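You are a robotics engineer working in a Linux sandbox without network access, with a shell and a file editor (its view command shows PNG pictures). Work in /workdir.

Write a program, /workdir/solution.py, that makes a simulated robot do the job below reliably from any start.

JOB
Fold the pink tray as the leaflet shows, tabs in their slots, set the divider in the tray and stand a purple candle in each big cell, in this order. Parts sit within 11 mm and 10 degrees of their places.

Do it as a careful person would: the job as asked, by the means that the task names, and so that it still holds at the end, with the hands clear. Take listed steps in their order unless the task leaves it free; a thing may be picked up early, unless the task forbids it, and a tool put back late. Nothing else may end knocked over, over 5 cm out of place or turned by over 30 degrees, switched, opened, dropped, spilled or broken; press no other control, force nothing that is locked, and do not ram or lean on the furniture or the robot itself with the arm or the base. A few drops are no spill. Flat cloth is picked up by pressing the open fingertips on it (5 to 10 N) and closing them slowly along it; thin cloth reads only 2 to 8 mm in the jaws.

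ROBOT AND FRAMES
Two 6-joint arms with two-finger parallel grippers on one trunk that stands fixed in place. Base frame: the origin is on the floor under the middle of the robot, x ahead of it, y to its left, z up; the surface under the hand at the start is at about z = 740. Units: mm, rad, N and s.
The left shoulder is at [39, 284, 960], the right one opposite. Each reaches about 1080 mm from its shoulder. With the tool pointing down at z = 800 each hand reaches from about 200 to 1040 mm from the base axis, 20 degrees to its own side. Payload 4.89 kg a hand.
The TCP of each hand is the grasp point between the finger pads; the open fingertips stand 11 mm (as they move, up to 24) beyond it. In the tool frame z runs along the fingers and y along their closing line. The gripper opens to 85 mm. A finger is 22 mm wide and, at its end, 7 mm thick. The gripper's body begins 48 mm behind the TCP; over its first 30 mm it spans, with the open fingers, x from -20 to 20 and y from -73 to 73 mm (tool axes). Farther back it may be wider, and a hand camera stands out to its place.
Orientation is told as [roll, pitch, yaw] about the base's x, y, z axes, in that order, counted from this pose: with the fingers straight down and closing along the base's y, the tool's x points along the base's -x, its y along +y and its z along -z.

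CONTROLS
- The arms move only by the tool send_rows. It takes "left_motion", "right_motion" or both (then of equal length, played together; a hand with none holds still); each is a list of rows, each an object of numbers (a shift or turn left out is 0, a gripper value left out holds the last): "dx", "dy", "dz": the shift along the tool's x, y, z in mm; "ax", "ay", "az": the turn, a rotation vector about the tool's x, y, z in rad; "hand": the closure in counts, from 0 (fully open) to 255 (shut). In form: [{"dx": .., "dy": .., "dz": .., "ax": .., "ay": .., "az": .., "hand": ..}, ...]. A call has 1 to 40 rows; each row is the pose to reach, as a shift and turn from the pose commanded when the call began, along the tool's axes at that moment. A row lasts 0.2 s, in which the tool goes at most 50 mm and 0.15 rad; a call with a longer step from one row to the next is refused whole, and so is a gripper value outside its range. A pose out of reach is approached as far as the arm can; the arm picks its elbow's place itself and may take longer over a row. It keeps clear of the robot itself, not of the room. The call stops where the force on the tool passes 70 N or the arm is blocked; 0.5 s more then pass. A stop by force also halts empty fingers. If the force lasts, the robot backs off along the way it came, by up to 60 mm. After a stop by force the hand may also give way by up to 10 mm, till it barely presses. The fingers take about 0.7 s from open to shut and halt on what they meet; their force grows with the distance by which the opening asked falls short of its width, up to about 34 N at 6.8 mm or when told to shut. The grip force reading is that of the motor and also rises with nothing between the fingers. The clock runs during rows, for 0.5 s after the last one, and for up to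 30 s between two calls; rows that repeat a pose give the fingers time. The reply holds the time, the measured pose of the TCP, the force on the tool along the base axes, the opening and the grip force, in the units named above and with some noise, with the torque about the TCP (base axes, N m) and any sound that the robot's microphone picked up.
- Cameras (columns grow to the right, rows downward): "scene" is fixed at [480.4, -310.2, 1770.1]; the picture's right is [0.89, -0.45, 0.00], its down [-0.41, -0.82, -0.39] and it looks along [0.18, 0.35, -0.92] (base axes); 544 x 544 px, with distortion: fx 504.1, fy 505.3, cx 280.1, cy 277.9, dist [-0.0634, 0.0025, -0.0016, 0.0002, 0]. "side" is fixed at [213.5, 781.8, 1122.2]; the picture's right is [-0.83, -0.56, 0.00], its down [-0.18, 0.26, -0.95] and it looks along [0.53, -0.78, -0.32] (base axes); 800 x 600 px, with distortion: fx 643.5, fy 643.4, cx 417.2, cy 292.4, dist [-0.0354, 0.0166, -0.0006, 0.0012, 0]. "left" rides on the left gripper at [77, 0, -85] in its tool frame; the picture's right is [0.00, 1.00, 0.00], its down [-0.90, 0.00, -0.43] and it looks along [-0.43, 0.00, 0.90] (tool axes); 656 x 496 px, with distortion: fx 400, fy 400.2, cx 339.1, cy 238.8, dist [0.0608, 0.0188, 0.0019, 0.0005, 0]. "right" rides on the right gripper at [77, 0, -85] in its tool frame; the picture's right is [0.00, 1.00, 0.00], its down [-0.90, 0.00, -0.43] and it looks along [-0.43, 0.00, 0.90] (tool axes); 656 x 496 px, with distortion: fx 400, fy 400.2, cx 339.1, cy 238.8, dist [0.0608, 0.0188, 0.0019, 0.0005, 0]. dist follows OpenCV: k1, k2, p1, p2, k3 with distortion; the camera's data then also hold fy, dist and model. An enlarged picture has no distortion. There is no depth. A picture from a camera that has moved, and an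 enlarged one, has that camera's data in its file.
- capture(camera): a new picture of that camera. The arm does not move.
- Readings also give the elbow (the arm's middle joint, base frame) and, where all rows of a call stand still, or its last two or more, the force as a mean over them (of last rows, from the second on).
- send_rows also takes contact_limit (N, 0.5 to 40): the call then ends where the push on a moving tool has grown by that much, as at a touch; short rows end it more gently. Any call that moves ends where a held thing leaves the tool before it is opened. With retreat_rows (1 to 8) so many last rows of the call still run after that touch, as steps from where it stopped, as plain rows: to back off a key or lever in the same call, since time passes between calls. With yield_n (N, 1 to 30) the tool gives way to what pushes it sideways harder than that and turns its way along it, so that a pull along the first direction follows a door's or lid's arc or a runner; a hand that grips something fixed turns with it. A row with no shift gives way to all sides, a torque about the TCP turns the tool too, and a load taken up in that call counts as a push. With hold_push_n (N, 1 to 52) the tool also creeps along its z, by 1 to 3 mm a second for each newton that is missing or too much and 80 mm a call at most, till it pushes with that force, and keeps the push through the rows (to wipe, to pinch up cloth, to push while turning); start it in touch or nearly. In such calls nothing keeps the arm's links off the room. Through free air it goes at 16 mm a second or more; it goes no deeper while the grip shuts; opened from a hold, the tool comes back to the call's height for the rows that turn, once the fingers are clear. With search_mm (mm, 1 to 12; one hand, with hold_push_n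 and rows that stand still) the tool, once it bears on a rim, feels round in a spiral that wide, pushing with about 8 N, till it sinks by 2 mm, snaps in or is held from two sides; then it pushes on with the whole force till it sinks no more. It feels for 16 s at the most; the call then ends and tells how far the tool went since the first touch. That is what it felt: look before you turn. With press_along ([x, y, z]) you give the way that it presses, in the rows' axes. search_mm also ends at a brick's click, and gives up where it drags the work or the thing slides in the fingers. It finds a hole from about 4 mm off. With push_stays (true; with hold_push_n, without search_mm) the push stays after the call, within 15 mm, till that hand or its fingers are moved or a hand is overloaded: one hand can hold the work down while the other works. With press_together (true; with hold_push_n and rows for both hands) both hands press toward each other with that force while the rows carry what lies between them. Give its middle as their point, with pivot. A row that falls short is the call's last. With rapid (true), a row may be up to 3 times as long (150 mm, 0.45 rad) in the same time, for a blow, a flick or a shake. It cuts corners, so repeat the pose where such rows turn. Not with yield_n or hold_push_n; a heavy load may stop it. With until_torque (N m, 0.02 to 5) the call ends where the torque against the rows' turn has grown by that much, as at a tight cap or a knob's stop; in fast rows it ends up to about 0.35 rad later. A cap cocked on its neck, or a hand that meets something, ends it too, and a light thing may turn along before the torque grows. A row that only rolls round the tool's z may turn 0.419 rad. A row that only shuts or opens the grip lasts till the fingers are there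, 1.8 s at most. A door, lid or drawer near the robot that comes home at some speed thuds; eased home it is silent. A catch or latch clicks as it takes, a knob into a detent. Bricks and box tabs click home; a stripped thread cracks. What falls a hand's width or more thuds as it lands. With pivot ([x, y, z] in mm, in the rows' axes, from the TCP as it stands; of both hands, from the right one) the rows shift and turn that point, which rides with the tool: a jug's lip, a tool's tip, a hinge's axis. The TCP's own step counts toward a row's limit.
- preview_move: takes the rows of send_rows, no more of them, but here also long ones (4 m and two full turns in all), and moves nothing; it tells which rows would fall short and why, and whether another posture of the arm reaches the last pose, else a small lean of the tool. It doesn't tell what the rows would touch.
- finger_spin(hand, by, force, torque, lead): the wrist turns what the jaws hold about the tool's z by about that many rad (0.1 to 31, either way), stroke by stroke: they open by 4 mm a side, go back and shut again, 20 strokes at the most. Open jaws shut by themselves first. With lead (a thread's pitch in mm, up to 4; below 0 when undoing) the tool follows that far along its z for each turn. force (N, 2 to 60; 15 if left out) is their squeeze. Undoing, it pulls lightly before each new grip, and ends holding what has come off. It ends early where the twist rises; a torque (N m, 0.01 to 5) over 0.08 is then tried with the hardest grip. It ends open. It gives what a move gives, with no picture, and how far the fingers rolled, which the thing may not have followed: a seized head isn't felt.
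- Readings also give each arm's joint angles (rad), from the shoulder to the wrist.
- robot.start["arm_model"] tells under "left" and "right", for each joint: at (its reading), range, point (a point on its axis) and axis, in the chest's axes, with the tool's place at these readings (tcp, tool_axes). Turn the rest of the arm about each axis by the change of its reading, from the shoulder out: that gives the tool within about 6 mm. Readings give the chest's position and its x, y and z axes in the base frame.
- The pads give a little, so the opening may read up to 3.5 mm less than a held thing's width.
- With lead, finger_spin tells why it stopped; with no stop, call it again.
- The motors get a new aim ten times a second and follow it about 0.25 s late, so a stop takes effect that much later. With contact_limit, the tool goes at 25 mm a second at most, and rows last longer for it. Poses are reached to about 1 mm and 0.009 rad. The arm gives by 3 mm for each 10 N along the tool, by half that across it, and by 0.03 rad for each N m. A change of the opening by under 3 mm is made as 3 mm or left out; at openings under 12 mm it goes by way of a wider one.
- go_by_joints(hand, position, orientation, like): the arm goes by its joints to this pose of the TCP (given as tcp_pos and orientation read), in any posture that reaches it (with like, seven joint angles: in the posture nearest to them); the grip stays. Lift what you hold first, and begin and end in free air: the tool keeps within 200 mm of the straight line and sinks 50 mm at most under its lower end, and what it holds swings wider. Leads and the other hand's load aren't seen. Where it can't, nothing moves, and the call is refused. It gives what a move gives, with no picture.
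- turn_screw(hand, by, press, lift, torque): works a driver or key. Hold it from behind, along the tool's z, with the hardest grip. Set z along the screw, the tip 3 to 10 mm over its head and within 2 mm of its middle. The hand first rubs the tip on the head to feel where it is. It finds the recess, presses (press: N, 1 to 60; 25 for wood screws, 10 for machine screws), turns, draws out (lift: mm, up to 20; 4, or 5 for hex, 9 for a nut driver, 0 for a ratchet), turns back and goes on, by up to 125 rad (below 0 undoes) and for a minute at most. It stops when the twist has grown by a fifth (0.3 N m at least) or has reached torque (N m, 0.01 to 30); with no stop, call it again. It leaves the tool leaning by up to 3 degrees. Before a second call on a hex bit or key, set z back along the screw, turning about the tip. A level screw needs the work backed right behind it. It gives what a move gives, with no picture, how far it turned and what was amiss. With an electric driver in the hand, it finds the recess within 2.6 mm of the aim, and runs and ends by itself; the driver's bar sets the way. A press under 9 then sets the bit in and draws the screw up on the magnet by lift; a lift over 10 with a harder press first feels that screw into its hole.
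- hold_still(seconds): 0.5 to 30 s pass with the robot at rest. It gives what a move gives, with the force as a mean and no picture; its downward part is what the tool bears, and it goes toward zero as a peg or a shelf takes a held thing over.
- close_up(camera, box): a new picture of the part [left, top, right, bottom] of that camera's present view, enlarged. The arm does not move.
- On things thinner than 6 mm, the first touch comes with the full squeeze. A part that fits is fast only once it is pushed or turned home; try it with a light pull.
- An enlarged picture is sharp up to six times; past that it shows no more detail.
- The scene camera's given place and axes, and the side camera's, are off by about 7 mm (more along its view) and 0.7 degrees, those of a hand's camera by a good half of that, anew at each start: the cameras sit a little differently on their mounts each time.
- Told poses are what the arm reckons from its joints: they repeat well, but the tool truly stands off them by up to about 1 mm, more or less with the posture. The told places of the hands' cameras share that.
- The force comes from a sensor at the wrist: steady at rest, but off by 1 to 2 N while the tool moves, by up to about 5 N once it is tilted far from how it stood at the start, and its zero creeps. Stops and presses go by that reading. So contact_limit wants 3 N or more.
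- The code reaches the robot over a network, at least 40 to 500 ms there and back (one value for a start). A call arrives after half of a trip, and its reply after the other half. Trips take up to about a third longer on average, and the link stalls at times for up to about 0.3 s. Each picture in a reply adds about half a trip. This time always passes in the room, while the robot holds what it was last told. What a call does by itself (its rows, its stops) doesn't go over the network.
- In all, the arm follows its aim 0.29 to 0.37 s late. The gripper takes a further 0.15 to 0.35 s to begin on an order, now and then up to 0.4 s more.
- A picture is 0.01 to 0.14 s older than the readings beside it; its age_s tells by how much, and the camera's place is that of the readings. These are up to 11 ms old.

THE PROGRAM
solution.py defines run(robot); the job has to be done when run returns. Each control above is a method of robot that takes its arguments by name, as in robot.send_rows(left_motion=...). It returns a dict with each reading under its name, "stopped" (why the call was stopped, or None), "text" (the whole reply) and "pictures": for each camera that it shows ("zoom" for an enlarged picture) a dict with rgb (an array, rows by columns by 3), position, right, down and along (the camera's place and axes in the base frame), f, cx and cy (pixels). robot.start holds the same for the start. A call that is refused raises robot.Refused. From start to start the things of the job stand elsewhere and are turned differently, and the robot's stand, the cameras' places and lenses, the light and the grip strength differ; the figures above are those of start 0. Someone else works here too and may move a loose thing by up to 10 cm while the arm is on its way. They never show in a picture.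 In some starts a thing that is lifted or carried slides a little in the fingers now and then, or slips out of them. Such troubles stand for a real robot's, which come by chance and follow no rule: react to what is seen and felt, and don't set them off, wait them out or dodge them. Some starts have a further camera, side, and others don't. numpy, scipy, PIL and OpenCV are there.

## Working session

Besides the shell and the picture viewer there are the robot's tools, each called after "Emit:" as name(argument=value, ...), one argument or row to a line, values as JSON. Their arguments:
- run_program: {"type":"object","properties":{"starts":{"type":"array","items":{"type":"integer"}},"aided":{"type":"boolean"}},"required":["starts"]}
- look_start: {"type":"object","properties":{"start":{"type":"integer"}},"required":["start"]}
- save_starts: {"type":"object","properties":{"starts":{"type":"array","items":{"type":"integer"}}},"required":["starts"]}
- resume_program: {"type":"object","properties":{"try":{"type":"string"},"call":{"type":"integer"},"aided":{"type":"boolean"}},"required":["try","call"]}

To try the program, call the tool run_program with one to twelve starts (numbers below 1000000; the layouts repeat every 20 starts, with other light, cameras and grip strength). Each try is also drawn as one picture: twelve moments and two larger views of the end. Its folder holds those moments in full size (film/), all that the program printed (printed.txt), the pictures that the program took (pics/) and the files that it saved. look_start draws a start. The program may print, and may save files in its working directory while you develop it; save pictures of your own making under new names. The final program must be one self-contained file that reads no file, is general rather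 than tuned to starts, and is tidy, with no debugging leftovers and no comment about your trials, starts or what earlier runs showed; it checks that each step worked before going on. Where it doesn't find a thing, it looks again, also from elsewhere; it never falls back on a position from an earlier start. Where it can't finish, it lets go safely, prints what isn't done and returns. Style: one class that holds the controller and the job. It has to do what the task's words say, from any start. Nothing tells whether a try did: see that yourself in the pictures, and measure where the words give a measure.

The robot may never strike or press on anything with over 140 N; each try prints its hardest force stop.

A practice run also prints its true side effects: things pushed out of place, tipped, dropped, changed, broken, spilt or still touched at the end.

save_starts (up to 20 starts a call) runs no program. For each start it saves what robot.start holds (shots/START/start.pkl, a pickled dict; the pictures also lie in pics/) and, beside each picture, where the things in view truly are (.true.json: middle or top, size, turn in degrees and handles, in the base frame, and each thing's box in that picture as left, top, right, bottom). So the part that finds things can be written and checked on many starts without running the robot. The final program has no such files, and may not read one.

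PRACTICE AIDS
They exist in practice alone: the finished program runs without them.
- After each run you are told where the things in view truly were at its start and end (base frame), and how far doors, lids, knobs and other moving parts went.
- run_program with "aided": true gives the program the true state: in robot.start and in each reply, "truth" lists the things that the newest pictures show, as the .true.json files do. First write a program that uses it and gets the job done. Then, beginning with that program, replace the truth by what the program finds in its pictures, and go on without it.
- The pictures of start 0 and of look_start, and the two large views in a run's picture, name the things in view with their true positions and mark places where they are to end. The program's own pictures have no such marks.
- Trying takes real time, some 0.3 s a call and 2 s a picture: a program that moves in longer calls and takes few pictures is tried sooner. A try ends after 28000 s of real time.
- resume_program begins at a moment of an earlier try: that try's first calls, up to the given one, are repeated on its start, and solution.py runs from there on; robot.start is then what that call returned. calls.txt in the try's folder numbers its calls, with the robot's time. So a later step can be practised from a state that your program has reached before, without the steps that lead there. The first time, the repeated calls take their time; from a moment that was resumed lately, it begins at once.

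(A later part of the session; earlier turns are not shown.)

```bash
cd /workdir; cat solution.py | sed -n 1,520p
```

```text
"""Folds the pink tray, sets the divider in it and stands a purple candle in each big cell.

Lengths are in mm, angles in rad, forces in N. The tray's own frame has u along its length,
v across it and z up from the table. The far end is +u, the left wall +v.
"""
import itertools
import re

import cv2
import numpy as np
from scipy import ndimage
from scipy.optimize import least_squares
from scipy.spatial.transform import Rotation

DEG = np.pi / 180
UP = np.array([0.0, 0.0, 1.0])
TABLE = 740.0

# The robot.
SIDE = {'left': 1, 'right': -1}
HAND = {1: 'left', -1: 'right'}
TOOL_DOWN = np.diag([-1.0, 1.0, -1.0])
CAMERA_ON_TOOL = np.array([77.0, 0.0, -85.0])
CAMERA_PITCH = 25.5 * DEG
WRIST_BEHIND_TCP = 242.0
WRIST_OFFSET, WRIST_LINK, ARM_LENGTH = 133.0, 100.0, 817.0
OPEN = 85.2
OPENINGS = [0.0, 21.2, 42.3, 64.4, 75.0, OPEN]
COUNTS = [255, 192, 128, 64, 31, 0]
TIP_BEYOND_TCP = [24.0, 24.3, 22.2, 18.1, 15.0, 11.1]
FINGER_HALF_WIDTH = 11.0
FINGER_THICKNESS = 7.0
# Boxes (x, y and z ranges in the tool frame) round the gripper's body, the wrist and the camera.
HAND_BOXES = [((-20, 20), (-73, 73), (-78, -48)), ((-38, 38), (-45, 45), (-160, -78)),
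              ((-55, 55), (-55, 55), (-300, -160)), ((50, 102), (-30, 30), (-115, -68))]
UPRIGHT_REACH = 890.0

# The card: hinge lines, panel lengths and the outline of an ear (along it, up the wall).
WALL_HINGE, WALL_HEIGHT = 56.0, 46.6
EAR_HINGE = 83.3
EAR = [(0, 1.5), (51.6, 1.5), (51.6, 29), (27.7, 42.5), (0, 44.5)]
END_HINGE, END_HEIGHT, END_TOP, END_INNER = 86.0, 46.7, 5.0, 44.6
# Where each fold's angle stands in the card's state [x, y, yaw, angles ...].
WALL_AT = {1: 3, -1: 4}
EAR_AT = {(1, 1): 5, (1, -1): 6, (-1, 1): 7, (-1, -1): 8}
END_AT = {1: 9, -1: 10}
ROLL_AT = {1: 11, -1: 12}

# The way (u and z of the inner fingertip's back, opening, tilt in degrees) that rolls an end wall up and
# over, catches it from outside with the other finger, and turns its inner wall down between the two.
ROLL_OVER = [(179, 4, 0, 0), (165, 12, 0, 0), (150, 20, 0, 0), (136, 26, 0, 0), (124.5, 39, 0, 0), (113, 48, 0, 0),
             (100, 53.5, 0, 0), (86, 55, 0, 0), (72, 54, 0, 0)]
CATCH = [(70, 54, 15, 0), (69, 54, 25, 0), (68, 54, 35, 0), (68, 53.5, 45, 0), (68, 53, 55, 0), (68, 53, 55, 11), (68, 53, 55, 22),
         (68, 53, 47, 22), (67, 53, 39, 22), (66, 52, 32, 22), (60, 52, 28, 22), (54, 51, 31, 22)]
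TURN_DOWN = [(51, 38, 31, 10), (50, 26, 31, 0), (49, 6, 32, 0)]
CLOSE_IN = [(56, 6, 25, 0), (62, 6, 19, 0), (66, 6, 15.5, 0), (70, 6, 12, 0)]
# Places (u, v) beside the flat card that fingers and cameras need while they fold it.
ELBOW_ROOM = [(u, v) for u, v in ((0, 150), (25, 140), (140, 110), (205, 25)) for u in (u, -u) for v in (v, -v)] + [(235, 0)]

# The finished tray, the divider and the board.
FLOOR, RIM = 2.0, 49.0
CELLS = (53.5, 0.0, -53.5)
DIVIDER_HALF = np.array([77.0, 52.3, 8.5])
STRIP_AT, STRIP_HALF = 25.6, 1.5
BOARD_HEIGHT = 13.0

# A candle, from its middle: the outline as (height, radius), its foot and the blossom's yellow heart.
CANDLE = [(-14.0, 18.7), (13.0, 19.5), (17.0, 17.5)]
CANDLE_WIDTH, CANDLE_FOOT, CANDLE_HEART = 39.0, 15.0, 17.0
# The tool may be this far off a candle's axis and still stand it in its cell.
NEARLY_ALONG = 12 * DEG

# The map of the table, and the wood's colour as (ln R/G, ln B/G).
CELL = 2.0
MAP_X, MAP_Y = np.arange(300, 1040, CELL), np.arange(-620, 760, CELL)
WOOD = np.array([0.30, -0.35])


class TrayJob:
    """The controller of both arms, their cameras and the steps of the job."""

    def __init__(self, robot):
        self.robot = robot
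        self.state = robot.start
        self.aim = {hand: self.pose(hand) for hand in SIDE}
        self.mount = {hand: np.zeros(6) for hand in SIDE}
        self.base = {hand: np.add(self.state['chest position'], self.state['arm_model'][hand]['point'][0]) for hand in SIDE}
        self.clicks = 0
        self.carrier = None
        self.card = np.zeros(13)
        self.slack = np.zeros(13)
        self.divider = None
        self.divider_offset = None
        self.candles = []
        self.room = None
        self.relief = None
        self.table_edge = None

    # ------------------------------------------------------------------ geometry

    @staticmethod
    def turn(vector):
        return Rotation.from_rotvec(vector).as_matrix()

    @staticmethod
    def toward(heading):
        return np.array([np.cos(heading), np.sin(heading), 0.0])

    @staticmethod
    def wrap(angle, period=2 * np.pi):
        return (angle + period / 2) % period - period / 2

    @staticmethod
    def tip_length(opening):
        return np.interp(opening, OPENINGS, TIP_BEYOND_TCP)

    def gripper_boxes(self, opening):
        """Corners of boxes, in the tool frame, that enclose the fingers and their links."""
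        tip, gap = self.tip_length(opening), opening / 2
        boxes = []
        for side in (1, -1):
            boxes.append([(x, side * y, z) for x in (-12, 12) for y in (gap - 1, gap + 9) for z in (tip - 40, tip + 1)])
            boxes.append([(x, side * y, z) for x in (-19, 19) for y, z in (
                (gap - 1, tip - 34), (gap + 14, tip - 30), (min(gap + 42, 73), -45), (0, -48))])
        return np.array(boxes, float)

    def card_faces(self, card):
        """The panels of the card in the given state."""
        faces = [[(u, v, 1) for u, v in ((-END_HINGE, -WALL_HINGE), (END_HINGE, -WALL_HINGE),
                                         (END_HINGE, WALL_HINGE), (-END_HINGE, WALL_HINGE))]]
        for side in (1, -1):
            c, s = np.cos(card[WALL_AT[side]]), np.sin(card[WALL_AT[side]])
            panels = [[(-EAR_HINGE, 0, 0), (EAR_HINGE, 0, 0), (EAR_HINGE, WALL_HEIGHT, 0), (-EAR_HINGE, WALL_HEIGHT, 0)]]
            for end in (1, -1):
                fold = card[EAR_AT[side, end]]
                panels.append([(end * (EAR_HINGE + a * np.cos(fold)), up, a * np.sin(fold)) for a, up in EAR])
            faces += [[(u, side * (WALL_HINGE + up * c + (1 - inward) * s), 1 + up * s + inward * c) for u, up, inward in panel]
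                      for panel in panels]
        for end in (1, -1):
            u, z, angle = END_HINGE + np.sin(card[END_AT[end]]), 1.0, card[END_AT[end]]
            for length, near, far in ((END_HEIGHT, 56, 56), (END_TOP, 55, 54), (END_INNER, 53.5, 50.5)):
                u2, z2 = u + length * np.cos(angle), z + length * np.sin(angle)
                faces.append([(end * u, -near, z), (end * u, near, z), (end * u2, far, z2), (end * u2, -far, z2)])
                u, z, angle = u2, z2, angle + card[ROLL_AT[end]]
        axes, origin = self.turn(card[2] * UP), np.array([card[0], card[1], TABLE])
        return [origin + np.array(face) @ axes.T for face in faces]

    # The pose of a loose thing is [x, y, z, yaw, tilt about x, tilt about y].

    def axes_of(self, thing):
        return self.turn([thing[4], thing[5], 0]) @ self.turn(thing[3] * UP)

    def as_pose(self, middle, axes):
        tilt = self.tilt_onto(axes[:, 2])
        along = self.turn(-tilt) @ axes[:, 0]
        return np.r_[middle, np.arctan2(along[1], along[0]), tilt[:2]]

    @staticmethod
    def tilt_onto(axis):
        """The rotation vector that takes the upright onto the axis."""
        tilt = np.cross(UP, axis)
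        return tilt * np.arccos(np.clip(axis[2], -1, 1)) / max(np.linalg.norm(tilt), 1e-9)

    def candle_faces(self, candle):
        around = np.linspace(0, 2 * np.pi, 20, endpoint=False)
        rings = [candle[:3] + np.c_[radius * np.cos(around), radius * np.sin(around), np.full(20, height)] @ self.axes_of(candle).T
                 for height, radius in CANDLE]
        return [rings[0], rings[-1]] + [np.array([a[k - 1], a[k], b[k], b[k - 1]])
                                        for a, b in zip(rings, rings[1:]) for k in range(20)]

    def divider_faces(self, divider):
        """The eight sides, then the four top edges, of the divider's strips."""
        sides, tops = [], []
        for way, at in itertools.product((0, 1), (STRIP_AT, -STRIP_AT)):
            half, top, order = DIVIDER_HALF[way], DIVIDER_HALF[2], [way, 1 - way, 2]
            for b in (at - STRIP_HALF, at + STRIP_HALF):
                sides.append(np.array([(-half, b, -top), (half, b, -top), (half, b, top), (-half, b, top)])[:, order])
            tops.append(np.array([(a * half, at + b * STRIP_HALF, top)
                                  for a, b in ((-1, -1), (1, -1), (1, 1), (-1, 1))])[:, order])
        return divider[:3] + np.array(sides + tops) @ self.axes_of(divider).T

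    # ------------------------------------------------------------------ motion
    # A waypoint is (TCP position, tool axes, opening or None, mm per row on the way there).

    def pose(self, hand):
        axes = Rotation.from_euler('xyz', self.state[hand + '_orientation']).as_matrix() @ TOOL_DOWN
        return np.array(self.state[hand + '_tcp_pos'], float), axes

    def opening(self, hand):
        return self.state[hand + '_grip_width']

    def force(self, hand):
        return np.array(self.state[hand + '_contact_force'], float)

    def attitude(self, heading, lean=0.0):
        """Tool axes with the camera on the side `heading` and the wrist leaning toward that side."""
        return self.turn(lean * np.cross(UP, self.toward(heading))) @ self.turn((heading + np.pi) * UP) @ TOOL_DOWN

    def bearing(self, hand, position):
        arm = position - self.base[hand]
        return np.arctan2(arm[1], arm[0])

    def arm_heading(self, hand, wrist):
        """Where the arm's plane points with the wrist at that place. The camera cannot turn to that side."""
        radius = max(np.linalg.norm((wrist - self.base[hand])[:2]), WRIST_OFFSET)
        return self.bearing(hand, wrist) + SIDE[hand] * np.arcsin(WRIST_OFFSET / radius)

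    def lean_and_heading(self, hand, position, axes):
        """A pose's lean as a rotation vector, and its heading counted on from the arm's."""
        lean = self.tilt_onto(-axes[:, 2])
        camera_side = self.turn(-lean) @ axes[:, 0]
        dead = self.arm_heading(hand, position - WRIST_BEHIND_TCP * axes[:, 2])
        return lean, dead + (np.arctan2(camera_side[1], camera_side[0]) - dead) % (2 * np.pi)

    def in_reach(self, hand, position, axes):
        """Whether the arm's length and the wrist's turn allow the pose."""
        wrist = position - WRIST_BEHIND_TCP * axes[:, 2]
        across = self.toward(self.arm_heading(hand, wrist) + np.pi / 2)
        link = np.cross(axes[:, 2], across)
        link /= np.linalg.norm(link)
        arm = wrist - WRIST_LINK * link - self.base[hand]
        return np.linalg.norm(arm - across * (arm @ across)) < ARM_LENGTH - 10 and axes[:, 0] @ link < np.cos(12 * DEG)

    def interpolate(self, hand, waypoints, stride=1):
        """One (position, axes, opening) for each row on the way through the waypoints."""
        position, axes = self.aim[hand]
        poses = []
        for target, target_axes, opening, pace in waypoints:
            lean, heading = self.lean_and_heading(hand, position, axes)
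            target_lean, target_heading = self.lean_and_heading(hand, target, target_axes)
            roll = target_heading - heading
            if abs(self.wrap(roll)) < 10 * DEG:
                roll = self.wrap(roll)
            count = int(max(np.linalg.norm(target - position) / pace,
                            (abs(roll) + np.linalg.norm(target_lean - lean)) / 0.14) / stride) + 1
            for t in np.arange(1, count + 1) / count:
                poses.append((position + t * (target - position),
                              self.turn(lean + t * (target_lean - lean)) @ self.attitude(heading + t * roll), opening))
            position, axes = target, target_axes
        return poses

    def rows(self, hand, poses):
        origin, frame = self.aim[hand]
        rows, last = [], np.zeros(3)
        for position, axes, opening in poses:
            turn = Rotation.from_matrix(frame.T @ axes).as_rotvec()
            last = turn * (1 - 2 * np.pi / np.linalg.norm(turn)) if np.linalg.norm(turn - last) > np.pi else turn
            values = np.r_[(position - origin) @ frame, last]
            rows.append(dict(zip(('dx', 'dy', 'dz', 'ax', 'ay', 'az'), map(float, values))))
            if opening is not None:
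                rows[-1]['hand'] = float(np.interp(opening, OPENINGS, COUNTS))
        return rows

    def move(self, paths, **options):
        """Takes each hand through its waypoints. Returns why the robot ended early, or None."""
        poses = {hand: self.interpolate(hand, waypoints) for hand, waypoints in paths.items()}
        length, done = max(map(len, poses.values())), 0
        while done < length:
            part = {hand: [path[min(k, len(path) - 1)] for k in range(done, min(done + 40, length))]
                    for hand, path in poses.items()}
            self.state = self.robot.send_rows(**{hand + '_motion': self.rows(hand, part[hand]) for hand in part}, **options)
            self.clicks += self.state['text'].count('click')
            reason = self.state['stopped'] or ('a pose was out of reach' if 'out of reach' in self.state['text'] else None)
            if not reason:
                self.aim.update({hand: part[hand][-1][:2] for hand in part})
                done += 40
                continue
            meant, self.aim = self.aim, {hand: self.pose(hand) for hand in SIDE}
            row = re.search(r'row (\d+).*left the tool', reason)
            if self.carrier and 'left the tool' in reason:
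                self.carrier = None
                raise RuntimeError('it slipped out of the fingers')
            if options or not row:
                return reason
            # Card that springs off the fingers stops both arms; the other's press and the rest of the way go on.
            for hand in SIDE:
                if hand in poses:
                    later = poses[hand][min(done + max(int(row[1]) - 1, 1), len(poses[hand]) - 1):]
                    poses[hand] = self.interpolate(hand, [later[0] + (8,)]) + later[1:]
                else:
                    self.go(hand, meant[hand] + (None, 3), rest=1)
            length, done = max(map(len, poses.values())), 0
        return None

    def go(self, hand, *waypoints, rest=0):
        """Like move, for one hand, where ending early is a fault. Rests for some rows at the end."""
        self.go_both({hand: list(waypoints) + [waypoints[-1]] * rest})

    def go_both(self, paths):
        reason = self.move(paths)
        if reason:
            raise RuntimeError(reason)

    def can_reach(self, hand, *waypoints):
        poses = self.interpolate(hand, [(position, axes, None, 40) for position, axes, _, _ in waypoints], stride=5)
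        return 'fall short' not in self.robot.preview_move(**{hand + '_motion': self.rows(hand, poses)})['text']

    def rise(self, hand, height, opening=None, pace=25):
        """Takes the hand straight up till its fingertips are that high over the table."""
        position, axes = self.aim[hand]
        missing = TABLE + height - position[2] - self.tip_length(0) * axes[2, 2]
        if missing > 1:
            self.move({hand: [(position + missing * UP, axes, opening, pace)]})

    def viewpoint(self, target, heading, distance, slant=CAMERA_PITCH, opening=OPEN):
        """The waypoint from which the hand's camera looks at the target, that far from straight down."""
        axes = self.attitude(heading, slant - CAMERA_PITCH)
        eye = target + distance * (np.sin(slant) * self.toward(heading) + np.cos(slant) * UP)
        return eye - axes @ CAMERA_ON_TOOL, axes, opening, 45

    def look(self, hand, waypoint):
        self.go(hand, waypoint, rest=1)
        return self.capture(hand)

    def look_around(self, hand, target, distance, ahead=0.0):
        """Three pictures of the target: from both sides, as far round as the arm reaches, and from the front."""
        behind = self.bearing(hand, target) + np.pi
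        for swing, slant in ((85 * DEG, CAMERA_PITCH), (55 * DEG, 35 * DEG), (35 * DEG, 45 * DEG)):
            headings = behind + SIDE[hand] * swing * np.array([-1, 0, 1])
            posts = [self.viewpoint(target - ahead * self.toward(heading), heading, distance, slant) for heading in headings]
            if self.can_reach(hand, *posts):
                return [self.look(hand, post) for post in posts]
        raise RuntimeError('it is out of reach')

    def park(self, hand, busy_y):
        """Takes the hand out of the way of the other one, which will work at busy_y."""
        side = SIDE[hand]
        self.rise(hand, 120)
        y = side * np.clip(side * busy_y + 380, 300, 660)
        self.go(hand, (np.array([430, y, TABLE + 280]), self.attitude(np.pi), OPEN, 45))

    def on_card(self, u, v, z=0.0):
        return np.r_[self.card[:2], TABLE] + self.turn(self.card[2] * UP) @ [u, v, z]

    def tip_at(self, u, v, z, heading, opening=0.0, lean=0.0, pace=40):
        """The waypoint that has the point between the fingertips at (u, v, z) of the tray."""
        axes = self.attitude(self.card[2] + heading, lean)
        return self.on_card(u, v, z) - self.tip_length(opening) * axes[:, 2], axes, opening, pace

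    # ------------------------------------------------------------------ pictures

    def capture(self, camera):
        return self.prepare(camera, self.robot.capture(camera=camera)['pictures'][camera])

    def prepare(self, camera, picture):
        """A picture with its colour classes; the hand's own fingers are left out."""
        view = {key: picture[key] for key in ('f', 'fy', 'cx', 'cy', 'dist')}
        view.update(camera=camera, position=np.array(picture['position'], float),
                    axes=np.array([picture['right'], picture['down'], picture['along']], float).T)
        rgb = cv2.GaussianBlur(picture['rgb'].astype(np.float32), (0, 0), 0.8) + 2
        tint = np.log(rgb[..., [0, 2]] / rgb[..., [1]]) - WOOD.astype(np.float32)
        hidden = np.uint8(rgb.max(axis=2) < 30)
        position, axes = self.pose(camera)
        for box in self.gripper_boxes(self.opening(camera)):
            cv2.fillConvexPoly(hidden, cv2.convexHull(np.int32(self.project(view, position + box @ axes.T))), 1)
        seen = cv2.dilate(hidden, np.ones((7, 7))) == 0
        woody = seen & (np.abs(tint).max(axis=2) < 0.17)
        if woody.mean() > 0.05:
            tint -= np.median(tint[woody], axis=0)
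        red, blue = tint[..., 0], tint[..., 1]
        view['wood'] = seen & (np.abs(red) < 0.16) & (np.abs(blue) < 0.2)
        view['pink'] = seen & (np.abs(red - 0.2) < 0.3) & (np.abs(blue - 0.39) < 0.16)
        view['yellow'] = seen & (blue < -0.3) & (red < 0.15)
        view['not wood'] = np.where(seen, np.clip((blue - 0.04) / 0.3, 0, 1), np.nan).astype(np.float32)
        foreign = cv2.morphologyEx(np.uint8((red < -0.14) & (blue > 0.15) | (blue > 0.6)), cv2.MORPH_OPEN, np.ones((5, 5)))
        view['card'] = np.where(foreign, np.nan, view['not wood'])
        view['not pink'] = np.where(seen & (blue < 0.6), np.clip((0.46 - red - blue) / 0.32, 0, 1), np.nan).astype(np.float32)
        view['purple'] = np.where(seen, np.clip((blue - 0.48) / 0.22, 0, 1) * (red > -0.2), np.nan).astype(np.float32)
        return view

    def eye(self, view, mount=None):
        """The camera's place and axes, corrected for how it sits on its mount."""
        mount = self.mount[view['camera']] if mount is None else mount
        return view['position'] + view['axes'] @ mount[:3], view['axes'] @ self.turn(mount[3:])

    def project(self, view, points, mount=None):
        position, axes = self.eye(view, mount)
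        local = (points - position) @ axes
        depth = np.maximum(local[..., 2], 1.0)
        x, y = np.clip(local[..., 0] / depth, -1.4, 1.4), np.clip(local[..., 1] / depth, -1.4, 1.4)
        k1, k2, p1, p2, k3 = view['dist']
        r2 = x * x + y * y
        gain = 1 + r2 * (k1 + r2 * (k2 + r2 * k3))
        return np.stack([view['cx'] + view['f'] * (x * gain + 2 * p1 * x * y + p2 * (r2 + 2 * x * x)),
                         view['cy'] + view['fy'] * (y * gain + 2 * p2 * x * y + p1 * (r2 + 2 * y * y))], axis=-1)

    @staticmethod
    def sample(image, pixels):
        """The image at the given pixels, NaN outside it."""
        values = ndimage.map_coordinates(np.asarray(image, np.float32), [pixels[..., 1].ravel(), pixels[..., 0].ravel()],
                                         order=1, cval=np.nan)
        return values.reshape(pixels.shape[:-1])

    def from_above(self, view, image, height):
        """The image laid onto the map, at a height over the table."""
        x, y = np.meshgrid(MAP_X, MAP_Y, indexing='ij')
        return self.sample(image, self.project(view, np.dstack([x, y, np.full_like(x, TABLE + height)])))

    def paint(self, view, faces, cover=()):
        """The pixels that the faces fill, less those of the covering faces."""
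        mask = np.zeros(view['wood'].shape, np.uint8)
        for value, group in ((255, faces), (0, cover)):
            for face in group:
                cv2.fillPoly(mask, [np.int32(np.round(16 * self.project(view, face)))], value, shift=4)
        return mask.astype(np.float32) / 255

    def step_along(self, image, pixels, normals, reach):
        """How far along each normal the image steps from high to low: NaN where it doesn't, inf where hidden."""
        offsets = np.arange(-reach - 3, reach + 3.1, 0.5)
        profile = self.sample(image, pixels[:, None] + offsets[None, :, None] * normals[:, None])
        windows = np.lib.stride_tricks.sliding_window_view(profile, 13, axis=1)
        kernel = np.array([1, 2, 3, 4, 4, 3, 0, -3, -4, -4, -3, -2, -1]) / 17
        step, offsets = windows @ kernel, offsets[6:-6]
        hidden = np.isnan(step[:, len(offsets) // 2])
        step = np.nan_to_num(step)
        best = np.clip(np.argmax(step * (1 - 0.3 * np.abs(offsets) / (reach + 6)), axis=1), 1, len(offsets) - 2)
        before, peak, after = (step[np.arange(len(step)), best + k] for k in (-1, 0, 1))
        found = offsets[best] + np.clip(0.25 * (before - after) / np.minimum(before - 2 * peak + after, -1e-6), -1, 1)
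        return np.where(peak > 0.3, found, np.where(hidden, np.inf, np.nan))

    def fit(self, views, shape, image, start, spread, reaches=(14, 7, 3, 3), covering=0, calibrate=False):
        """Fits a shape's outline to the edges in the pictures.

        shape(values) gives its faces, of which the last `covering` only hide the others. Values with
        a spread are free; with `calibrate`, the last six are the camera's mount. Returns the values
        and the share of the outline that lies on an edge.
        """
        start, spread = np.array(start, float), np.array(spread, float)
        values, free, share = start.copy(), spread > 0, 0.0
        faces = shape(start)
        drawn = len(faces) - covering
        first, blend = 0, []
        for face in faces[:drawn]:
            for i in range(len(face)):
                j = (i + 1) % len(face)
                count = int(np.linalg.norm(face[j] - face[i]) / 4) + 1
                blend += [(first + i, first + j, (k + 0.5) / count) for k in range(count)]
            first += len(face)
        a, b, t = (np.array(column) for column in zip(*blend))

        def outline(values):
            corners = np.concatenate(shape(values))
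            return corners[a] + (corners[b] - corners[a]) * t[:, None]

        def misfit(steps):
            trial = start.copy()
            trial[free] += steps * spread[free]
            points, mount = outline(trial), trial[-6:] if calibrate else None
            gaps = [((self.project(view, points[index], mount) - target) * normal).sum(axis=1)
                    for view, index, target, normal in matches]
            return np.concatenate(gaps + [steps])

        for reach in reaches:
            matches, visible = [], 0
            faces, points = shape(values), outline(values)
            for view in views:
                mask = cv2.GaussianBlur(self.paint(view, faces[:drawn], faces[drawn:]), (0, 0), 1.2)
                pixels = self.project(view, points)
                slope = np.stack([self.sample(mask, pixels - d) - self.sample(mask, pixels + d) for d in np.eye(2)], axis=1)
                strength = np.linalg.norm(slope, axis=1)
                index = np.flatnonzero((strength > 0.42) & (np.abs(self.sample(mask, pixels) - 0.55) < 0.3))
                normal = slope[index] / strength[index, None]
                offset = self.step_along(view[image], pixels[index], normal, reach)
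                found = np.isfinite(offset)
                visible += np.sum(~np.isinf(offset))
                matches.append((view, index[found], pixels[index[found]] + offset[found, None] * normal[found], normal[found]))
            if sum(len(match[1]) for match in matches) < 12:
                return values, 0.0
            result = least_squares(misfit, ((values - start)[free] / spread[free]), loss='cauchy',
                                   f_scale=max(0.7, reach / 4), max_nfev=12)
            values[free] = start[free] + result.x * spread[free]
            if calibrate:
                self.mount[views[0]['camera']] = values[-6:].copy()
            share = np.sum(np.abs(result.fun[:-free.sum()]) < reach / 2) / (visible + 10)
        return values, share

    def best_match(self, evidence, template, yaws):
        """Where on the map, and at which yaw, the template matches the evidence best."""
        best = (-np.inf, None)
        for yaw in yaws:
            score = cv2.filter2D(np.float32(evidence), -1, np.float32(template(yaw)), borderType=cv2.BORDER_CONSTANT)
            i, j = np.unravel_index(np.argmax(score), score.shape)
            if score[i, j] > best[0]:
                best = (score[i, j], np.array([MAP_X[i], MAP_Y[j], yaw]))
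        return best[1]

    @staticmethod
    def stencil(polygons, half):
        """Polygons about the origin, drawn on a square piece of the map."""
        image = np.zeros((2 * half + 1, 2 * half + 1), np.uint8)
        for polygon in polygons:
            cv2.fillPoly(image, [np.int32(np.round(16 * (polygon[:, 1::-1] / CELL + half)))], 1, shift=4)
        return image

    # ------------------------------------------------------------------ finding the things

    def search_card(self, views):
        """The card's rough place anywhere on the map, folded as far as it is known to be."""
        flat = not self.card[3:].any()
        views = views if flat else views[:1]
        evidence = sum(np.nan_to_num(self.from_above(view, 1.0 * view['pink'] - view['wood'], 1)) for view in views)
        eye = self.eye(views[0])[0]

        def template(yaw):
            faces = self.card_faces(np.r_[self.card[:2], yaw, self.card[3:]])
            shadows = [eye + (face - eye) * (eye[2] - TABLE - 1) / (eye[2] - face[:, 2:]) for face in faces]
            inside = self.stencil([shadow[:, :2] - self.card[:2] for shadow in shadows], 115)
            return 2.0 * inside - cv2.dilate(inside, np.ones((15, 15)))

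        yaws = np.arange(-90, 90, 5) * DEG if flat else self.card[2] + np.arange(-60, 61, 5) * DEG
        return self.best_match(np.clip(evidence, -1, 1), template, yaws)

    def search_divider(self, view):
        """The divider's rough place and yaw in one picture, from the thin lines that its strips make."""
        image = self.from_above(view, view['not wood'], BOARD_HEIGHT + 2 * DIVIDER_HALF[2])
        known = cv2.erode(np.uint8(np.isfinite(image)), np.ones((7, 7)))
        image = np.nan_to_num(image)
        tops = cv2.morphologyEx(image, cv2.MORPH_BLACKHAT, np.ones((5, 5)))
        sides = cv2.morphologyEx(image, cv2.MORPH_TOPHAT, np.ones((7, 7)))
```

```bash
cd /workdir; cat solution.py | sed -n 520,965p
```

```text
        def template(yaw):
            lines = np.float32(self.stencil(self.divider_faces(np.array([0, 0, 0, yaw, 0, 0]))[8:], 55))
            return cv2.GaussianBlur(lines, (0, 0), 1.2) - cv2.GaussianBlur(lines, (0, 0), 6)

        return self.best_match(known * np.clip(tops + 0.5 * sides, 0, 0.5), template, np.arange(-90, 90, 3) * DEG)

    def find_divider(self, views):
        """The divider's pose and how well it agrees with the pictures."""
        fits = []
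        for view in views:
            x, y, yaw = self.search_divider(view)
            eye = self.eye(view)[0]
            seen = np.array([x, y, TABLE + BOARD_HEIGHT + 2 * DIVIDER_HALF[2]])
            for sunk in (0, BOARD_HEIGHT / 2, BOARD_HEIGHT):
                top = seen + (seen - eye) * sunk / (eye[2] - seen[2])
                fits.append(self.fit_divider(views, np.r_[top - DIVIDER_HALF[2] * UP, yaw, 0, 0]))
        return max(fits, key=lambda fit: fit[1])

    def fit_divider(self, views, guess, spread=(10, 10, 4, 0.1, 0.1, 0.1), reaches=(8, 5, 3, 3)):
        return self.fit(views, self.divider_faces, 'not wood', guess, spread, reaches, covering=4)

    def fit_card(self, views):
        """Refines the card's pose and the angles of its bent folds. Returns how well it fits."""
        reaches = (14, 7, 3, 3) if self.mount[views[0]['camera']].any() else (14, 10, 8)
        self.card, share = self.fit(views, self.card_faces, 'card', self.card, np.r_[15, 15, 0.1, self.slack[3:]], reaches)
        return share

    def find_card(self, views):
        self.card[:3] = self.search_card(views)
        return self.fit_card(views)

    def track_card(self, views):
        """Follows the card from where it was last, and searches for it if it isn't there."""
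        before = self.card.copy()
        share = self.fit_card(views)
        if share < 0.7:
            nearby, self.card = self.card, before
            other = self.find_card(views)
            if other > share:
                return other
            self.card = nearby
        return share

    def read_folds(self, views, joints, choices):
        """Sets the joints to those of the choices that explain the pictures best; the first wins a tie."""
        scores = []
        for angles in choices:
            self.card[joints] = np.array(angles) * DEG
            scores.append(sum(np.sum(self.paint(view, self.card_faces(self.card)) * (1.0 * view['pink'] - view['wood']))
                              for view in views))
        scores[0] += 150
        self.card[joints] = np.array(choices[np.argmax(scores)]) * DEG
        self.slack[joints] = (5 if np.argmax(scores) == 0 else 10) * DEG * self.card[joints].any()

    def search_candles(self, views):
        """The rough middles of the candles: the places that the pictures agree to be purple."""
        height = BOARD_HEIGHT + CANDLE_FOOT - 2
        layers = np.array([self.from_above(view, view['purple'], height) for view in views])
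        purple = np.uint8(np.nansum(layers, axis=0) > 0.45 * np.isfinite(layers).sum(axis=0))
        depth = CELL * ndimage.distance_transform_edt(cv2.morphologyEx(purple, cv2.MORPH_CLOSE, np.ones((5, 5))))
        depth, middles = cv2.GaussianBlur(depth, (0, 0), 1.5) * (self.relief < RIM + 10), []
        while depth.max() > 7:
            i, j = np.unravel_index(np.argmax(depth), depth.shape)
            middles.append(np.array([MAP_X[i], MAP_Y[j], TABLE + height]))
            cv2.circle(depth, (int(j), int(i)), int(33 / CELL), 0, -1)
        return middles

    def heart_seen(self, view, middle):
        """The pixel of the yellow heart of the candle at that place, or None."""
        pixels = np.argwhere(view['yellow'])[:, ::-1]
        size = view['f'] * 24 / np.linalg.norm(middle - self.eye(view)[0])
        pixels = pixels[np.linalg.norm(pixels - self.project(view, middle), axis=1) < size]
        return pixels.mean(axis=0) if len(pixels) > 0.004 * size ** 2 else None

    def heart_doubt(self, views, candle):
        """How much the yellow in the pictures speaks against that pose, from 0 to 1."""
        axis, doubts = self.axes_of(candle)[:, 2], []
        for view in views:
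            sight = self.eye(view)[0] - candle[:3]
            facing, pixel = axis @ sight / np.linalg.norm(sight), self.heart_seen(view, candle[:3])
            if pixel is None:
                doubts.append(facing / 0.35)
            else:
                off = np.linalg.norm(self.project(view, candle[:3] + CANDLE_HEART * axis) - pixel) * np.linalg.norm(sight) / view['f']
                doubts.append(max(off / 12, -facing / 0.2))
        return np.mean(np.clip(doubts, 0, 1))

    def fit_candle(self, views, guess, spread=(6, 6, 6, 0, 0.3, 0.3), reaches=(12, 6, 3, 3)):
        candle, share = self.fit(views, self.candle_faces, 'purple', guess, spread, reaches)
        return candle, share - self.heart_doubt(views, candle)

    def find_candle(self, views, middle):
        """The pose of the candle near that place, standing, leaning or lying, and how well it fits."""
        middle = self.fit_candle(views, np.r_[middle, 0, 0, 0], (10, 10, 10, 0, 0, 0), (25, 15))[0][:3]
        tilts = [(0, 0)] + list(itertools.product((30, 60, 90, 125, 165), range(0, 360, 20)))
        guesses = [np.r_[middle, 0, tilt * DEG * self.toward((heading + 90) * DEG)[:2]] for tilt, heading in tilts]

        def mismatch(guess):
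            masks = [(self.paint(view, self.candle_faces(guess)), np.nan_to_num(view['purple'], nan=0.5)) for view in views]
            return self.heart_doubt(views, guess) - 4 * np.mean([np.sum(mask * purple) / mask.sum() for mask, purple in masks])

        return max((self.fit_candle(views, guess) for guess in sorted(guesses, key=mismatch)[:5]), key=lambda fit: fit[1])

    # ------------------------------------------------------------------ getting ready

    def survey(self, widely=False):
        """Looks the table over: finds the card, the divider and the candles, and maps the free room."""
        views = []

        def post(hand, near, apart):
            return np.array([near, 50 + SIDE[hand] * apart, TABLE + 370]), self.attitude(np.pi), OPEN, 45

        for hand in SIDE:
            self.rise(hand, 120)
        inner = min(SIDE, key=lambda hand: SIDE[hand] * (self.aim[hand][0][1] - 50))
        self.go(inner, post(inner, 470, 210))
        for near, apart in ((470, 210), (630, 210), (550, 370)):
            self.go_both({hand: [post(hand, near, apart)] * 2 for hand in SIDE})
            views += [self.capture(hand) for hand in SIDE]
            if len(views) > (4 if widely else 2) and any(self.track_card(views[first::2]) > 0.4 for first in (0, 1)):
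                break
        else:
            raise RuntimeError('the card was not found')
        if self.divider_offset is None:
            self.divider = max((self.find_divider(views[first::2]) for first in (0, 1)), key=lambda fit: fit[1])[0]
        self.map_table(views)
        self.candles = self.search_candles(views)
        return views

    def map_table(self, views):
        """Maps how far each place is from anything but the card, and how high things stand."""
        free = cv2.medianBlur(np.uint8(np.any([self.from_above(view, view['wood'], 0) > 0.5 for view in views], axis=0)), 5)
        self.table_edge = MAP_X[ndimage.percentile_filter(np.where(free.any(axis=0), free.argmax(axis=0), len(MAP_X) - 1), 20, 200)]
        on_table = np.any([np.isfinite(self.from_above(view, view['not wood'], 0)) for view in views], axis=0) & free.any(axis=0)
        free[MAP_X[:, None] < self.table_edge + 12] = 1
        tray = self.footprint(self.card_faces(self.card))
        divider = self.footprint(self.divider_faces(self.divider)[8:]) * (self.divider_offset is None)
        free |= cv2.dilate(tray, np.ones((21, 21) if self.card[3:].any() else (11, 11)))
        free &= 1 - divider
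        self.room = CELL * (ndimage.distance_transform_edt(free) - ndimage.distance_transform_edt(1 - free))

        # Of the large things, the board lies within the wood; the leaflet slopes up from its far border.
        large = cv2.morphologyEx(1 - free, cv2.MORPH_OPEN, cv2.getStructuringElement(cv2.MORPH_ELLIPSE, (29, 29)))
        beyond = ~ndimage.binary_fill_holes(1 - large) & on_table & (MAP_X[:, None] > 760)
        slope = np.minimum(2.5 * CELL * np.cumsum(beyond, axis=0), 280)
        walls = cv2.dilate(tray, np.ones((3, 3))) - cv2.erode(tray, np.ones((7, 7)))
        self.relief = np.max([cv2.dilate(np.maximum((BOARD_HEIGHT + 1) * large, slope), np.ones((9, 9))), RIM * walls,
                              (FLOOR + 2 * DIVIDER_HALF[2] * (self.divider_offset is not None)) * tray], axis=0)

    @staticmethod
    def footprint(faces):
        image = np.zeros((len(MAP_X), len(MAP_Y)), np.uint8)
        for face in faces:
            cv2.fillPoly(image, [np.int32((face[:, 1::-1] - [MAP_Y[0], MAP_X[0]]) / CELL)], 1)
        return image

    @staticmethod
    def on_map(layer, points):
        i = np.clip((points[..., 0] - MAP_X[0]) / CELL, 0, len(MAP_X) - 1).astype(int)
        j = np.clip((points[..., 1] - MAP_Y[0]) / CELL, 0, len(MAP_Y) - 1).astype(int)
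        return layer[i, j]

    def inside_edge(self, points):
        return points[..., 0] - np.interp(points[..., 1], MAP_Y, self.table_edge)

    def room_around(self, poses, outline):
        """The least room round an outline, for each of the poses [x, y, yaw]."""
        c, s = np.cos(poses[..., 2:]), np.sin(poses[..., 2:])
        u, v = np.transpose(outline)
        points = np.stack([poses[..., :1] + c * u - s * v, poses[..., 1:2] + s * u + c * v], axis=-1)
        return self.on_map(self.room, points).min(axis=-1)

    @staticmethod
    def card_outline():
        corners = np.array([(0, 103), (111, 100), (135, 85), (135, 56), (183, 51), (183, 0)], float)
        quarter = np.concatenate([np.linspace(a, b, 4, endpoint=False) for a, b in zip(corners, corners[1:])] + [corners[-1:]])
        return np.concatenate([quarter * signs for signs in itertools.product((1, -1), repeat=2)])

    def folding_fault(self, poses):
        """By how much the poses miss a place for folding, with room round it and the near end overhanging."""
        room = self.room_around(poses, np.r_[self.card_outline(), ELBOW_ROOM])
        return np.maximum(8 - room, np.abs(self.inside_edge(poses) - 128) - 23)

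    def work_place(self):
        """The pose for folding: lengthwise ahead, with room round it, as near the middle as may be."""
        poses = np.stack(np.meshgrid(np.arange(530, 700, 5.0), np.arange(0, 420, 5.0), 0.0), axis=-1).reshape(-1, 3)
        cost = 20 * np.maximum(self.folding_fault(poses) + 10, 0) + np.abs(poses[:, 1] - 60) + 0.6 * np.abs(poses[:, 0] - 590)
        return poses[np.argmin(cost)]

    def plan_slide(self, goal):
        """Poses along which the card slides to the goal without touching anything."""
        yaw = self.wrap(self.card[2], np.pi)
        starts = [np.r_[self.card[:2], angle] for angle in (yaw, yaw - np.copysign(np.pi, yaw)) if abs(angle) < 125 * DEG]
        best, t = (np.inf, None), np.linspace(0, 1, 9)[1:, None]
        for start in starts:
            grid = np.meshgrid(np.arange(520, 740, 15.0), np.arange(0, 520, 20.0), np.linspace(0, start[2], 5))
            via = np.r_[[(start + goal) / 2], np.stack(grid, axis=-1).reshape(-1, 3)][:, None]
            paths = np.concatenate([start + t * (via - start), via + t * (goal - via)], axis=1)
            length = sum(np.linalg.norm(leg * [1, 1, 110], axis=-1)[:, 0] for leg in (via - start, goal - via))
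            lack = np.maximum(np.maximum(12 - self.room_around(paths, self.card_outline()), 70 - self.inside_edge(paths)), 0)
            cost = length + 3 * lack.sum(axis=1)
            if cost.min() < best[0]:
                best = (cost.min(), np.r_[[start], paths[np.argmin(cost)]])
        return best[1]

    def slide_card(self, path):
        """Presses on the card with both open fingertips and slides it along the first part of the path."""
        travelled = np.r_[0, np.cumsum(np.linalg.norm(np.diff(path, axis=0) * [1, 1, 110], axis=1))]
        u, heading = (110, np.pi) if not self.card[3:].any() else (0, np.pi / 2)
        self.card[:3] = path[0]
        self.go('left', self.tip_at(u, 0, 110, heading, 70), self.tip_at(u, 0, 70, heading, 70))
        if self.move({'left': [self.tip_at(u, 0, 8, heading, 70, pace=10)]}, contact_limit=8):
            return self.rise('left', 110)
        waypoints = [self.tip_at(u, 0, -3, heading, 70, pace=3)] * 2
        for distance in np.linspace(0, min(travelled[-1], 170), 9)[1:]:
            self.card[:3] = [np.interp(distance, travelled, column) for column in path.T]
            waypoints.append(self.tip_at(u, 0, -3, heading, 70, pace=9))
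        self.move({'left': waypoints + waypoints[-1:]})
        self.rise('left', 110)

    def lay_out_card(self):
        """Slides the card to the work place, looking anew before each stroke."""
        goal = self.work_place()
        self.park('right', min(goal[1], self.card[1]) - 100)
        for _ in range(10):
            view = self.look('left', self.viewpoint(self.on_card(0, 0) + [40, 0, 0], np.pi, 430))
            if self.track_card([view]) < 0.4:
                raise RuntimeError('the card was lost from sight')
            if not self.card[3:].any():
                self.card[2] = self.wrap(self.card[2], np.pi)
            if np.linalg.norm(self.card[:2] - goal[:2]) < 10 and abs(self.card[2]) < 3 * DEG:
                return
            self.slide_card(self.plan_slide(goal))

    def watch_post(self, side):
        """Where the hand on that side looks at the tray from, between the folds."""
        return self.viewpoint(self.on_card(0, -side * 25), self.card[2] + side * np.pi / 2, 380, 45 * DEG)

    def calibrate(self, hand):
        """Finds how the hand's camera sits on its mount, from pictures of the flat card from all round."""
        side = SIDE[hand]
        self.park(HAND[-side], self.card[1] - side * 80)
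        for _ in range(3):
            views = self.look_around(hand, self.on_card(0, 0), 280, ahead=25) + [self.look(hand, self.watch_post(side))]
            spread = np.r_[20, 20, 0.1, np.zeros(10), [4] * 3, [0.5 * DEG] * 3]
            values, share = self.fit(views, lambda values: self.card_faces(values[:13]), 'card',
                                     np.r_[self.card, np.zeros(6)], spread, (20, 10, 5, 3, 3), calibrate=True)
            if share > 0.7:
                self.card = values[:13]
                return
            self.mount[hand] = np.zeros(6)
            self.track_card(views[-1:])
        raise RuntimeError(f'the {hand} camera could not be calibrated')
    # ------------------------------------------------------------------ folding

    def inspect(self, joint_groups=()):
        """Brings both hands to their posts and reads the card's state from both sides."""
        for hand in SIDE:
            self.rise(hand, 120)
        self.go_both({hand: [self.watch_post(side)] * 2 for hand, side in SIDE.items()})
        views = [self.capture(hand) for hand in SIDE]
        for _ in range(2):
            for joints, choices in joint_groups:
                self.read_folds(views, joints, choices)
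            share = self.track_card(views)
        return share

    def hold(self, side, u, v, heading, lean=25 * DEG):
        """Pins the tray's floor down with one hand; the other then sees exactly where it lies."""
        hand = HAND[side]

        def spot(z, pace):
            return self.tip_at(u, v, z + FINGER_HALF_WIDTH * np.sin(lean), heading, lean=lean, pace=pace)

        self.go(hand, spot(110, 40), spot(65, 40))
        if self.move({hand: [spot(9, 10)]}, contact_limit=8):
            raise RuntimeError('something lies where the floor should be')
        free = self.force(hand)[2]
        self.go(hand, spot(-10, 4), rest=2)
        before = self.card.copy()
        share = self.track_card([self.capture(HAND[-side])])
        self.card[3:] = before[3:]
        if self.force(hand)[2] - free < 12 or share < 0.4 or np.linalg.norm(self.card[:2] - before[:2]) > 15:
            raise RuntimeError('the tray is not held')

    def carry_edge(self, hand, place, edge, outward, first, last, overhangs=False):
        """Presses the square side of the fingertips against a panel's cut edge and carries it up by friction.

        edge(angle) is the edge's (distance from the tray's middle, height); place(distance, height,
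        pace) the waypoint with the fingers' side there. Where the edge overhangs the table, the
        fingers go lower and push only lightly, lest the card buckle downward.
        """
        angles = first + np.array([1, 2, 3, 4, 5.5, 7, 9, 12, 16, 20, 25, 30, 36, 42, 48, 54, 60, 66, 72]) * DEG
        angles = np.r_[angles[angles < last - DEG], last]
        depth, pushes = (7, [4]) if overhangs else (1, [12, 14, 14, 16])

        def against(angle, bite, pace=6):
            distance, height = edge(angle)
            eased = np.interp(angle, [25 * DEG, 55 * DEG], [0, push / 8])
            return place(distance - bite + eased, max(height - min(6.0, first / DEG / 4), 0) - depth, pace)

        self.go(hand, place(edge(first)[0] + 20, 100, 40))
        for push in pushes:
            self.go(hand, place(edge(first)[0] + 7, edge(first)[1] + 10, 30), rest=1)
            free, bite = self.force(hand), push / 3.4
            for _ in range(4):
                self.go(hand, against(first, -6, 3), rest=2)
                if overhangs or first > 2 * DEG or self.force(hand)[2] - free[2] > 1.5:
                    break
                depth += 0.7
            if first > 25 * DEG:
                return self.go(hand, *[against(angle, bite) for angle in angles])
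            for _ in range(5):
                self.go(hand, against(first, bite, 2), rest=2)
                missing = push - (self.force(hand) - free) @ outward
                if abs(missing) < 2:
                    break
                bite += np.clip(missing / 2.6, -2, 2)
            self.go(hand, *[against(angle, bite) for angle in angles[:12]], rest=1)
            if overhangs or (self.force(hand) - free) @ outward > 2.5:
                return self.go(hand, *[against(angle, bite) for angle in angles[12:]])
        raise RuntimeError('the edge slipped off the finger')

    def raise_wall(self, side):
        """Lifts a long wall and bends it well past upright, so that it springs back to about upright."""
        hand, heading = HAND[side], side * np.pi / 2
        self.hold(-side, 0, -side * 8, -heading)

        def place(v, z, pace, lean=0.0):
            return self.tip_at(0, side * (v + FINGER_HALF_WIDTH * np.cos(lean)), z - FINGER_HALF_WIDTH * np.sin(lean),
                               heading, lean=lean, pace=pace)

        def push(degrees):
            c, s = np.cos(degrees * DEG), np.sin(degrees * DEG)
            return place(WALL_HINGE + 32 * c + s, 1 + 32 * s - c, 6, np.interp(degrees, [90, 130], [0, 15 * DEG]))

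        start = max(self.card[WALL_AT[side]], 0)
        if start < 55 * DEG:
            self.carry_edge(hand, place, lambda a: (WALL_HINGE + WALL_HEIGHT * np.cos(a), WALL_HEIGHT * np.sin(a)),
                            self.toward(self.card[2] + heading), start, 60 * DEG)
        else:
            self.go(hand, place(100, 100, 40), place(95, 33, 20))
        self.go(hand, place(70, 36, 6), *map(push, np.linspace(90, 143, 10)), rest=1)
        self.robot.hold_still(seconds=15)
        self.go(hand, *map(push, np.linspace(143, 90, 6)), place(80, 36, 10), place(90, 100, 30))

    def fold_ears(self, side):
        """Sweeps the wall's ears inward and pinches each against the wall, so that it stays square to it."""
        hand = HAND[side]
        self.hold(-side, 0, -side * 8, -side * np.pi / 2)
        for end in (1, -1):
            if self.card[EAR_AT[side, end]] > 60 * DEG:
                continue

            def place(u, v, z=15, opening=40, pace=6):
                return self.tip_at(end * u, side * (v + opening / 2), z, np.pi, opening, pace=pace)

            def sweep(degrees, pace=6):
                c, s = np.cos(degrees * DEG), np.sin(degrees * DEG)
                radius = np.interp(degrees, [0, 45, 90, 91, 180], [38, 40, 35, 27, 30])
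                z = np.interp(degrees, [0, 15, 75, 105], [12, 8, 8, 15])
                return place(EAR_HINGE + radius * c + s + FINGER_HALF_WIDTH, 58 - radius * s + c + 8 * (degrees <= 90), z, pace=pace)

            pinch = [place(66, 57 - opening, opening=opening) for opening in (40, 32, 24, 17)]
            self.go(hand, place(130, 80, 100, pace=40), place(130, 80, pace=25), *map(sweep, range(0, 136, 15)), *pinch, rest=3)
            self.go(hand, *pinch[::-1], rest=2)
            self.go(hand, *[sweep(degrees, pace=20) for degrees in (135, 120, 105, 90, 70)], place(108, 33, 100, pace=40))

    def close_end(self, end):
        """Rolls an end wall over the ears and presses and pinches it till its tabs click into their slots."""
        hand, other, heading = HAND[end], HAND[-end], end * np.pi / 2
        away = heading + 135 * DEG
        self.hold(-end, -end * 32, 0, away, 30 * DEG)

        def place(u, z, opening=0.0, tilt=0.0, pace=5):
            axes = self.turn(tilt * DEG * np.cross(UP, end * self.toward(self.card[2]))) @ self.attitude(self.card[2] + heading)
            back = axes @ [0, -FINGER_THICKNESS - opening / 2, self.tip_length(opening)]
            return self.on_card(end * u, 0, z) - back, axes, opening, pace

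        def press(v, z, pace):
            lean = 40 * DEG
            return self.tip_at(end * EAR_HINGE, -end * (v - FINGER_HALF_WIDTH * np.cos(lean)), z + FINGER_HALF_WIDTH * np.sin(lean),
                               -heading, lean=lean, pace=pace)

        def edge(angle):
            return (END_HINGE + END_HEIGHT + END_TOP * np.cos(angle / 2) + END_INNER * np.cos(angle),
                    END_TOP * np.sin(angle / 2) + END_INNER * np.sin(angle))

        def side_on(u, z, pace):
            return self.tip_at(end * (u + FINGER_HALF_WIDTH), 0, z, np.pi, pace=pace)

        raised = max(self.card[END_AT[end]] + 2 * self.card[ROLL_AT[end]], 0)
        if raised < 17 * DEG:
            self.carry_edge(hand, side_on, edge, end * self.toward(self.card[2]), raised, 78 * DEG, overhangs=end < 0)
            self.go(hand, side_on(160, 52, 40), side_on(190, 45, 40), place(190, 45, pace=40), place(190, 4, pace=40))
        else:
            self.go(hand, place(190, 120, pace=40), place(190, 4, pace=30))
        try:
            self.go(hand, *[place(*step) for step in ROLL_OVER], rest=1)
            self.go(hand, *[place(*step) for step in CATCH for _ in range(2)], rest=1)
            self.go(hand, *[place(*step) for step in TURN_DOWN for _ in range(4)])
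            self.go(other, *[self.tip_at(-end * u, -end * v, z, away, lean=30 * DEG, pace=pace)
                             for u, v, z, pace in ((32, 0, 12, 5), (32, 0, 62, 20), (70, 70, 110, 30))], press(110, 110, 40))
            self.go(hand, *[place(*step) for step in CLOSE_IN for _ in range(4)])
            self.go(other, press(40, 65, 25), press(40, 55, 5))
            # The tabs slide over the floor to their slots only while the press is light.
            for z, grip in zip((37, 45, 35, 46, 33, 46, 31), itertools.cycle((place(*CLOSE_IN[-1]), place(74.5, 6, 4)))):
                if self.clicks < 2:
                    self.move({other: [press(40, z, 3)] * 3})
                if self.clicks < 2:
                    self.move({hand: [grip] * 6})
            self.go(other, press(40, 62, 6), press(120, 120, 30))
        finally:
            self.move({hand: [self.aim[hand] + (60, 10)] * 4})

    def fold_tray(self):
        """Goes through the leaflet's steps. Each is checked in new pictures and repeated if need be."""
        walls, ears = [(a,) for a in (83, 70, 60, 50, 40, 30, 20, 10, 0)], [(a,) for a in (87, 45, 20, 0)]
        open_ends = list(itertools.product((0, 20, 40, 60, 75), (0, 15, 30, 50, 70)))
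        self.inspect()
        for side in (1, -1):
            self.fold_until(self.raise_wall, side, [WALL_AT[side]], 72, lambda: [([WALL_AT[side]], walls)])
        for side in (-1, 1):
            joints = [EAR_AT[side, end] for end in (1, -1)]
            self.fold_until(self.fold_ears, side, joints, 60, lambda: [([joint], ears) for joint in joints])
        for end in (1, -1):
            self.clicks, joints = 0, [END_AT[end], ROLL_AT[end]]
            self.fold_until(self.close_end, end, joints, 80, lambda: [(joints, [(90, 90)] * (self.clicks > 0) + open_ends)])
            joints += [WALL_AT[1], WALL_AT[-1], EAR_AT[1, end], EAR_AT[-1, end]]
            self.card[joints], self.slack[joints] = 91 * DEG, 0

    def fold_until(self, action, which, joints, degrees, choices):
        """Repeats a fold till the pictures show its joints bent that far. choices() lists how they may stand."""
        for _ in range(5):
            if self.folding_fault(self.card[:3]) > 15 or abs(self.card[2]) > 20 * DEG:
                self.lay_out_card()
                self.inspect()
            self.attempt(action, which)
            self.inspect(choices())
            if np.all(self.card[joints] > degrees * DEG) and (self.clicks or action != self.close_end):
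                return
        raise RuntimeError(f'"{action.__name__.replace("_", " ")}" failed five times')

    # ------------------------------------------------------------------ picking and placing
```

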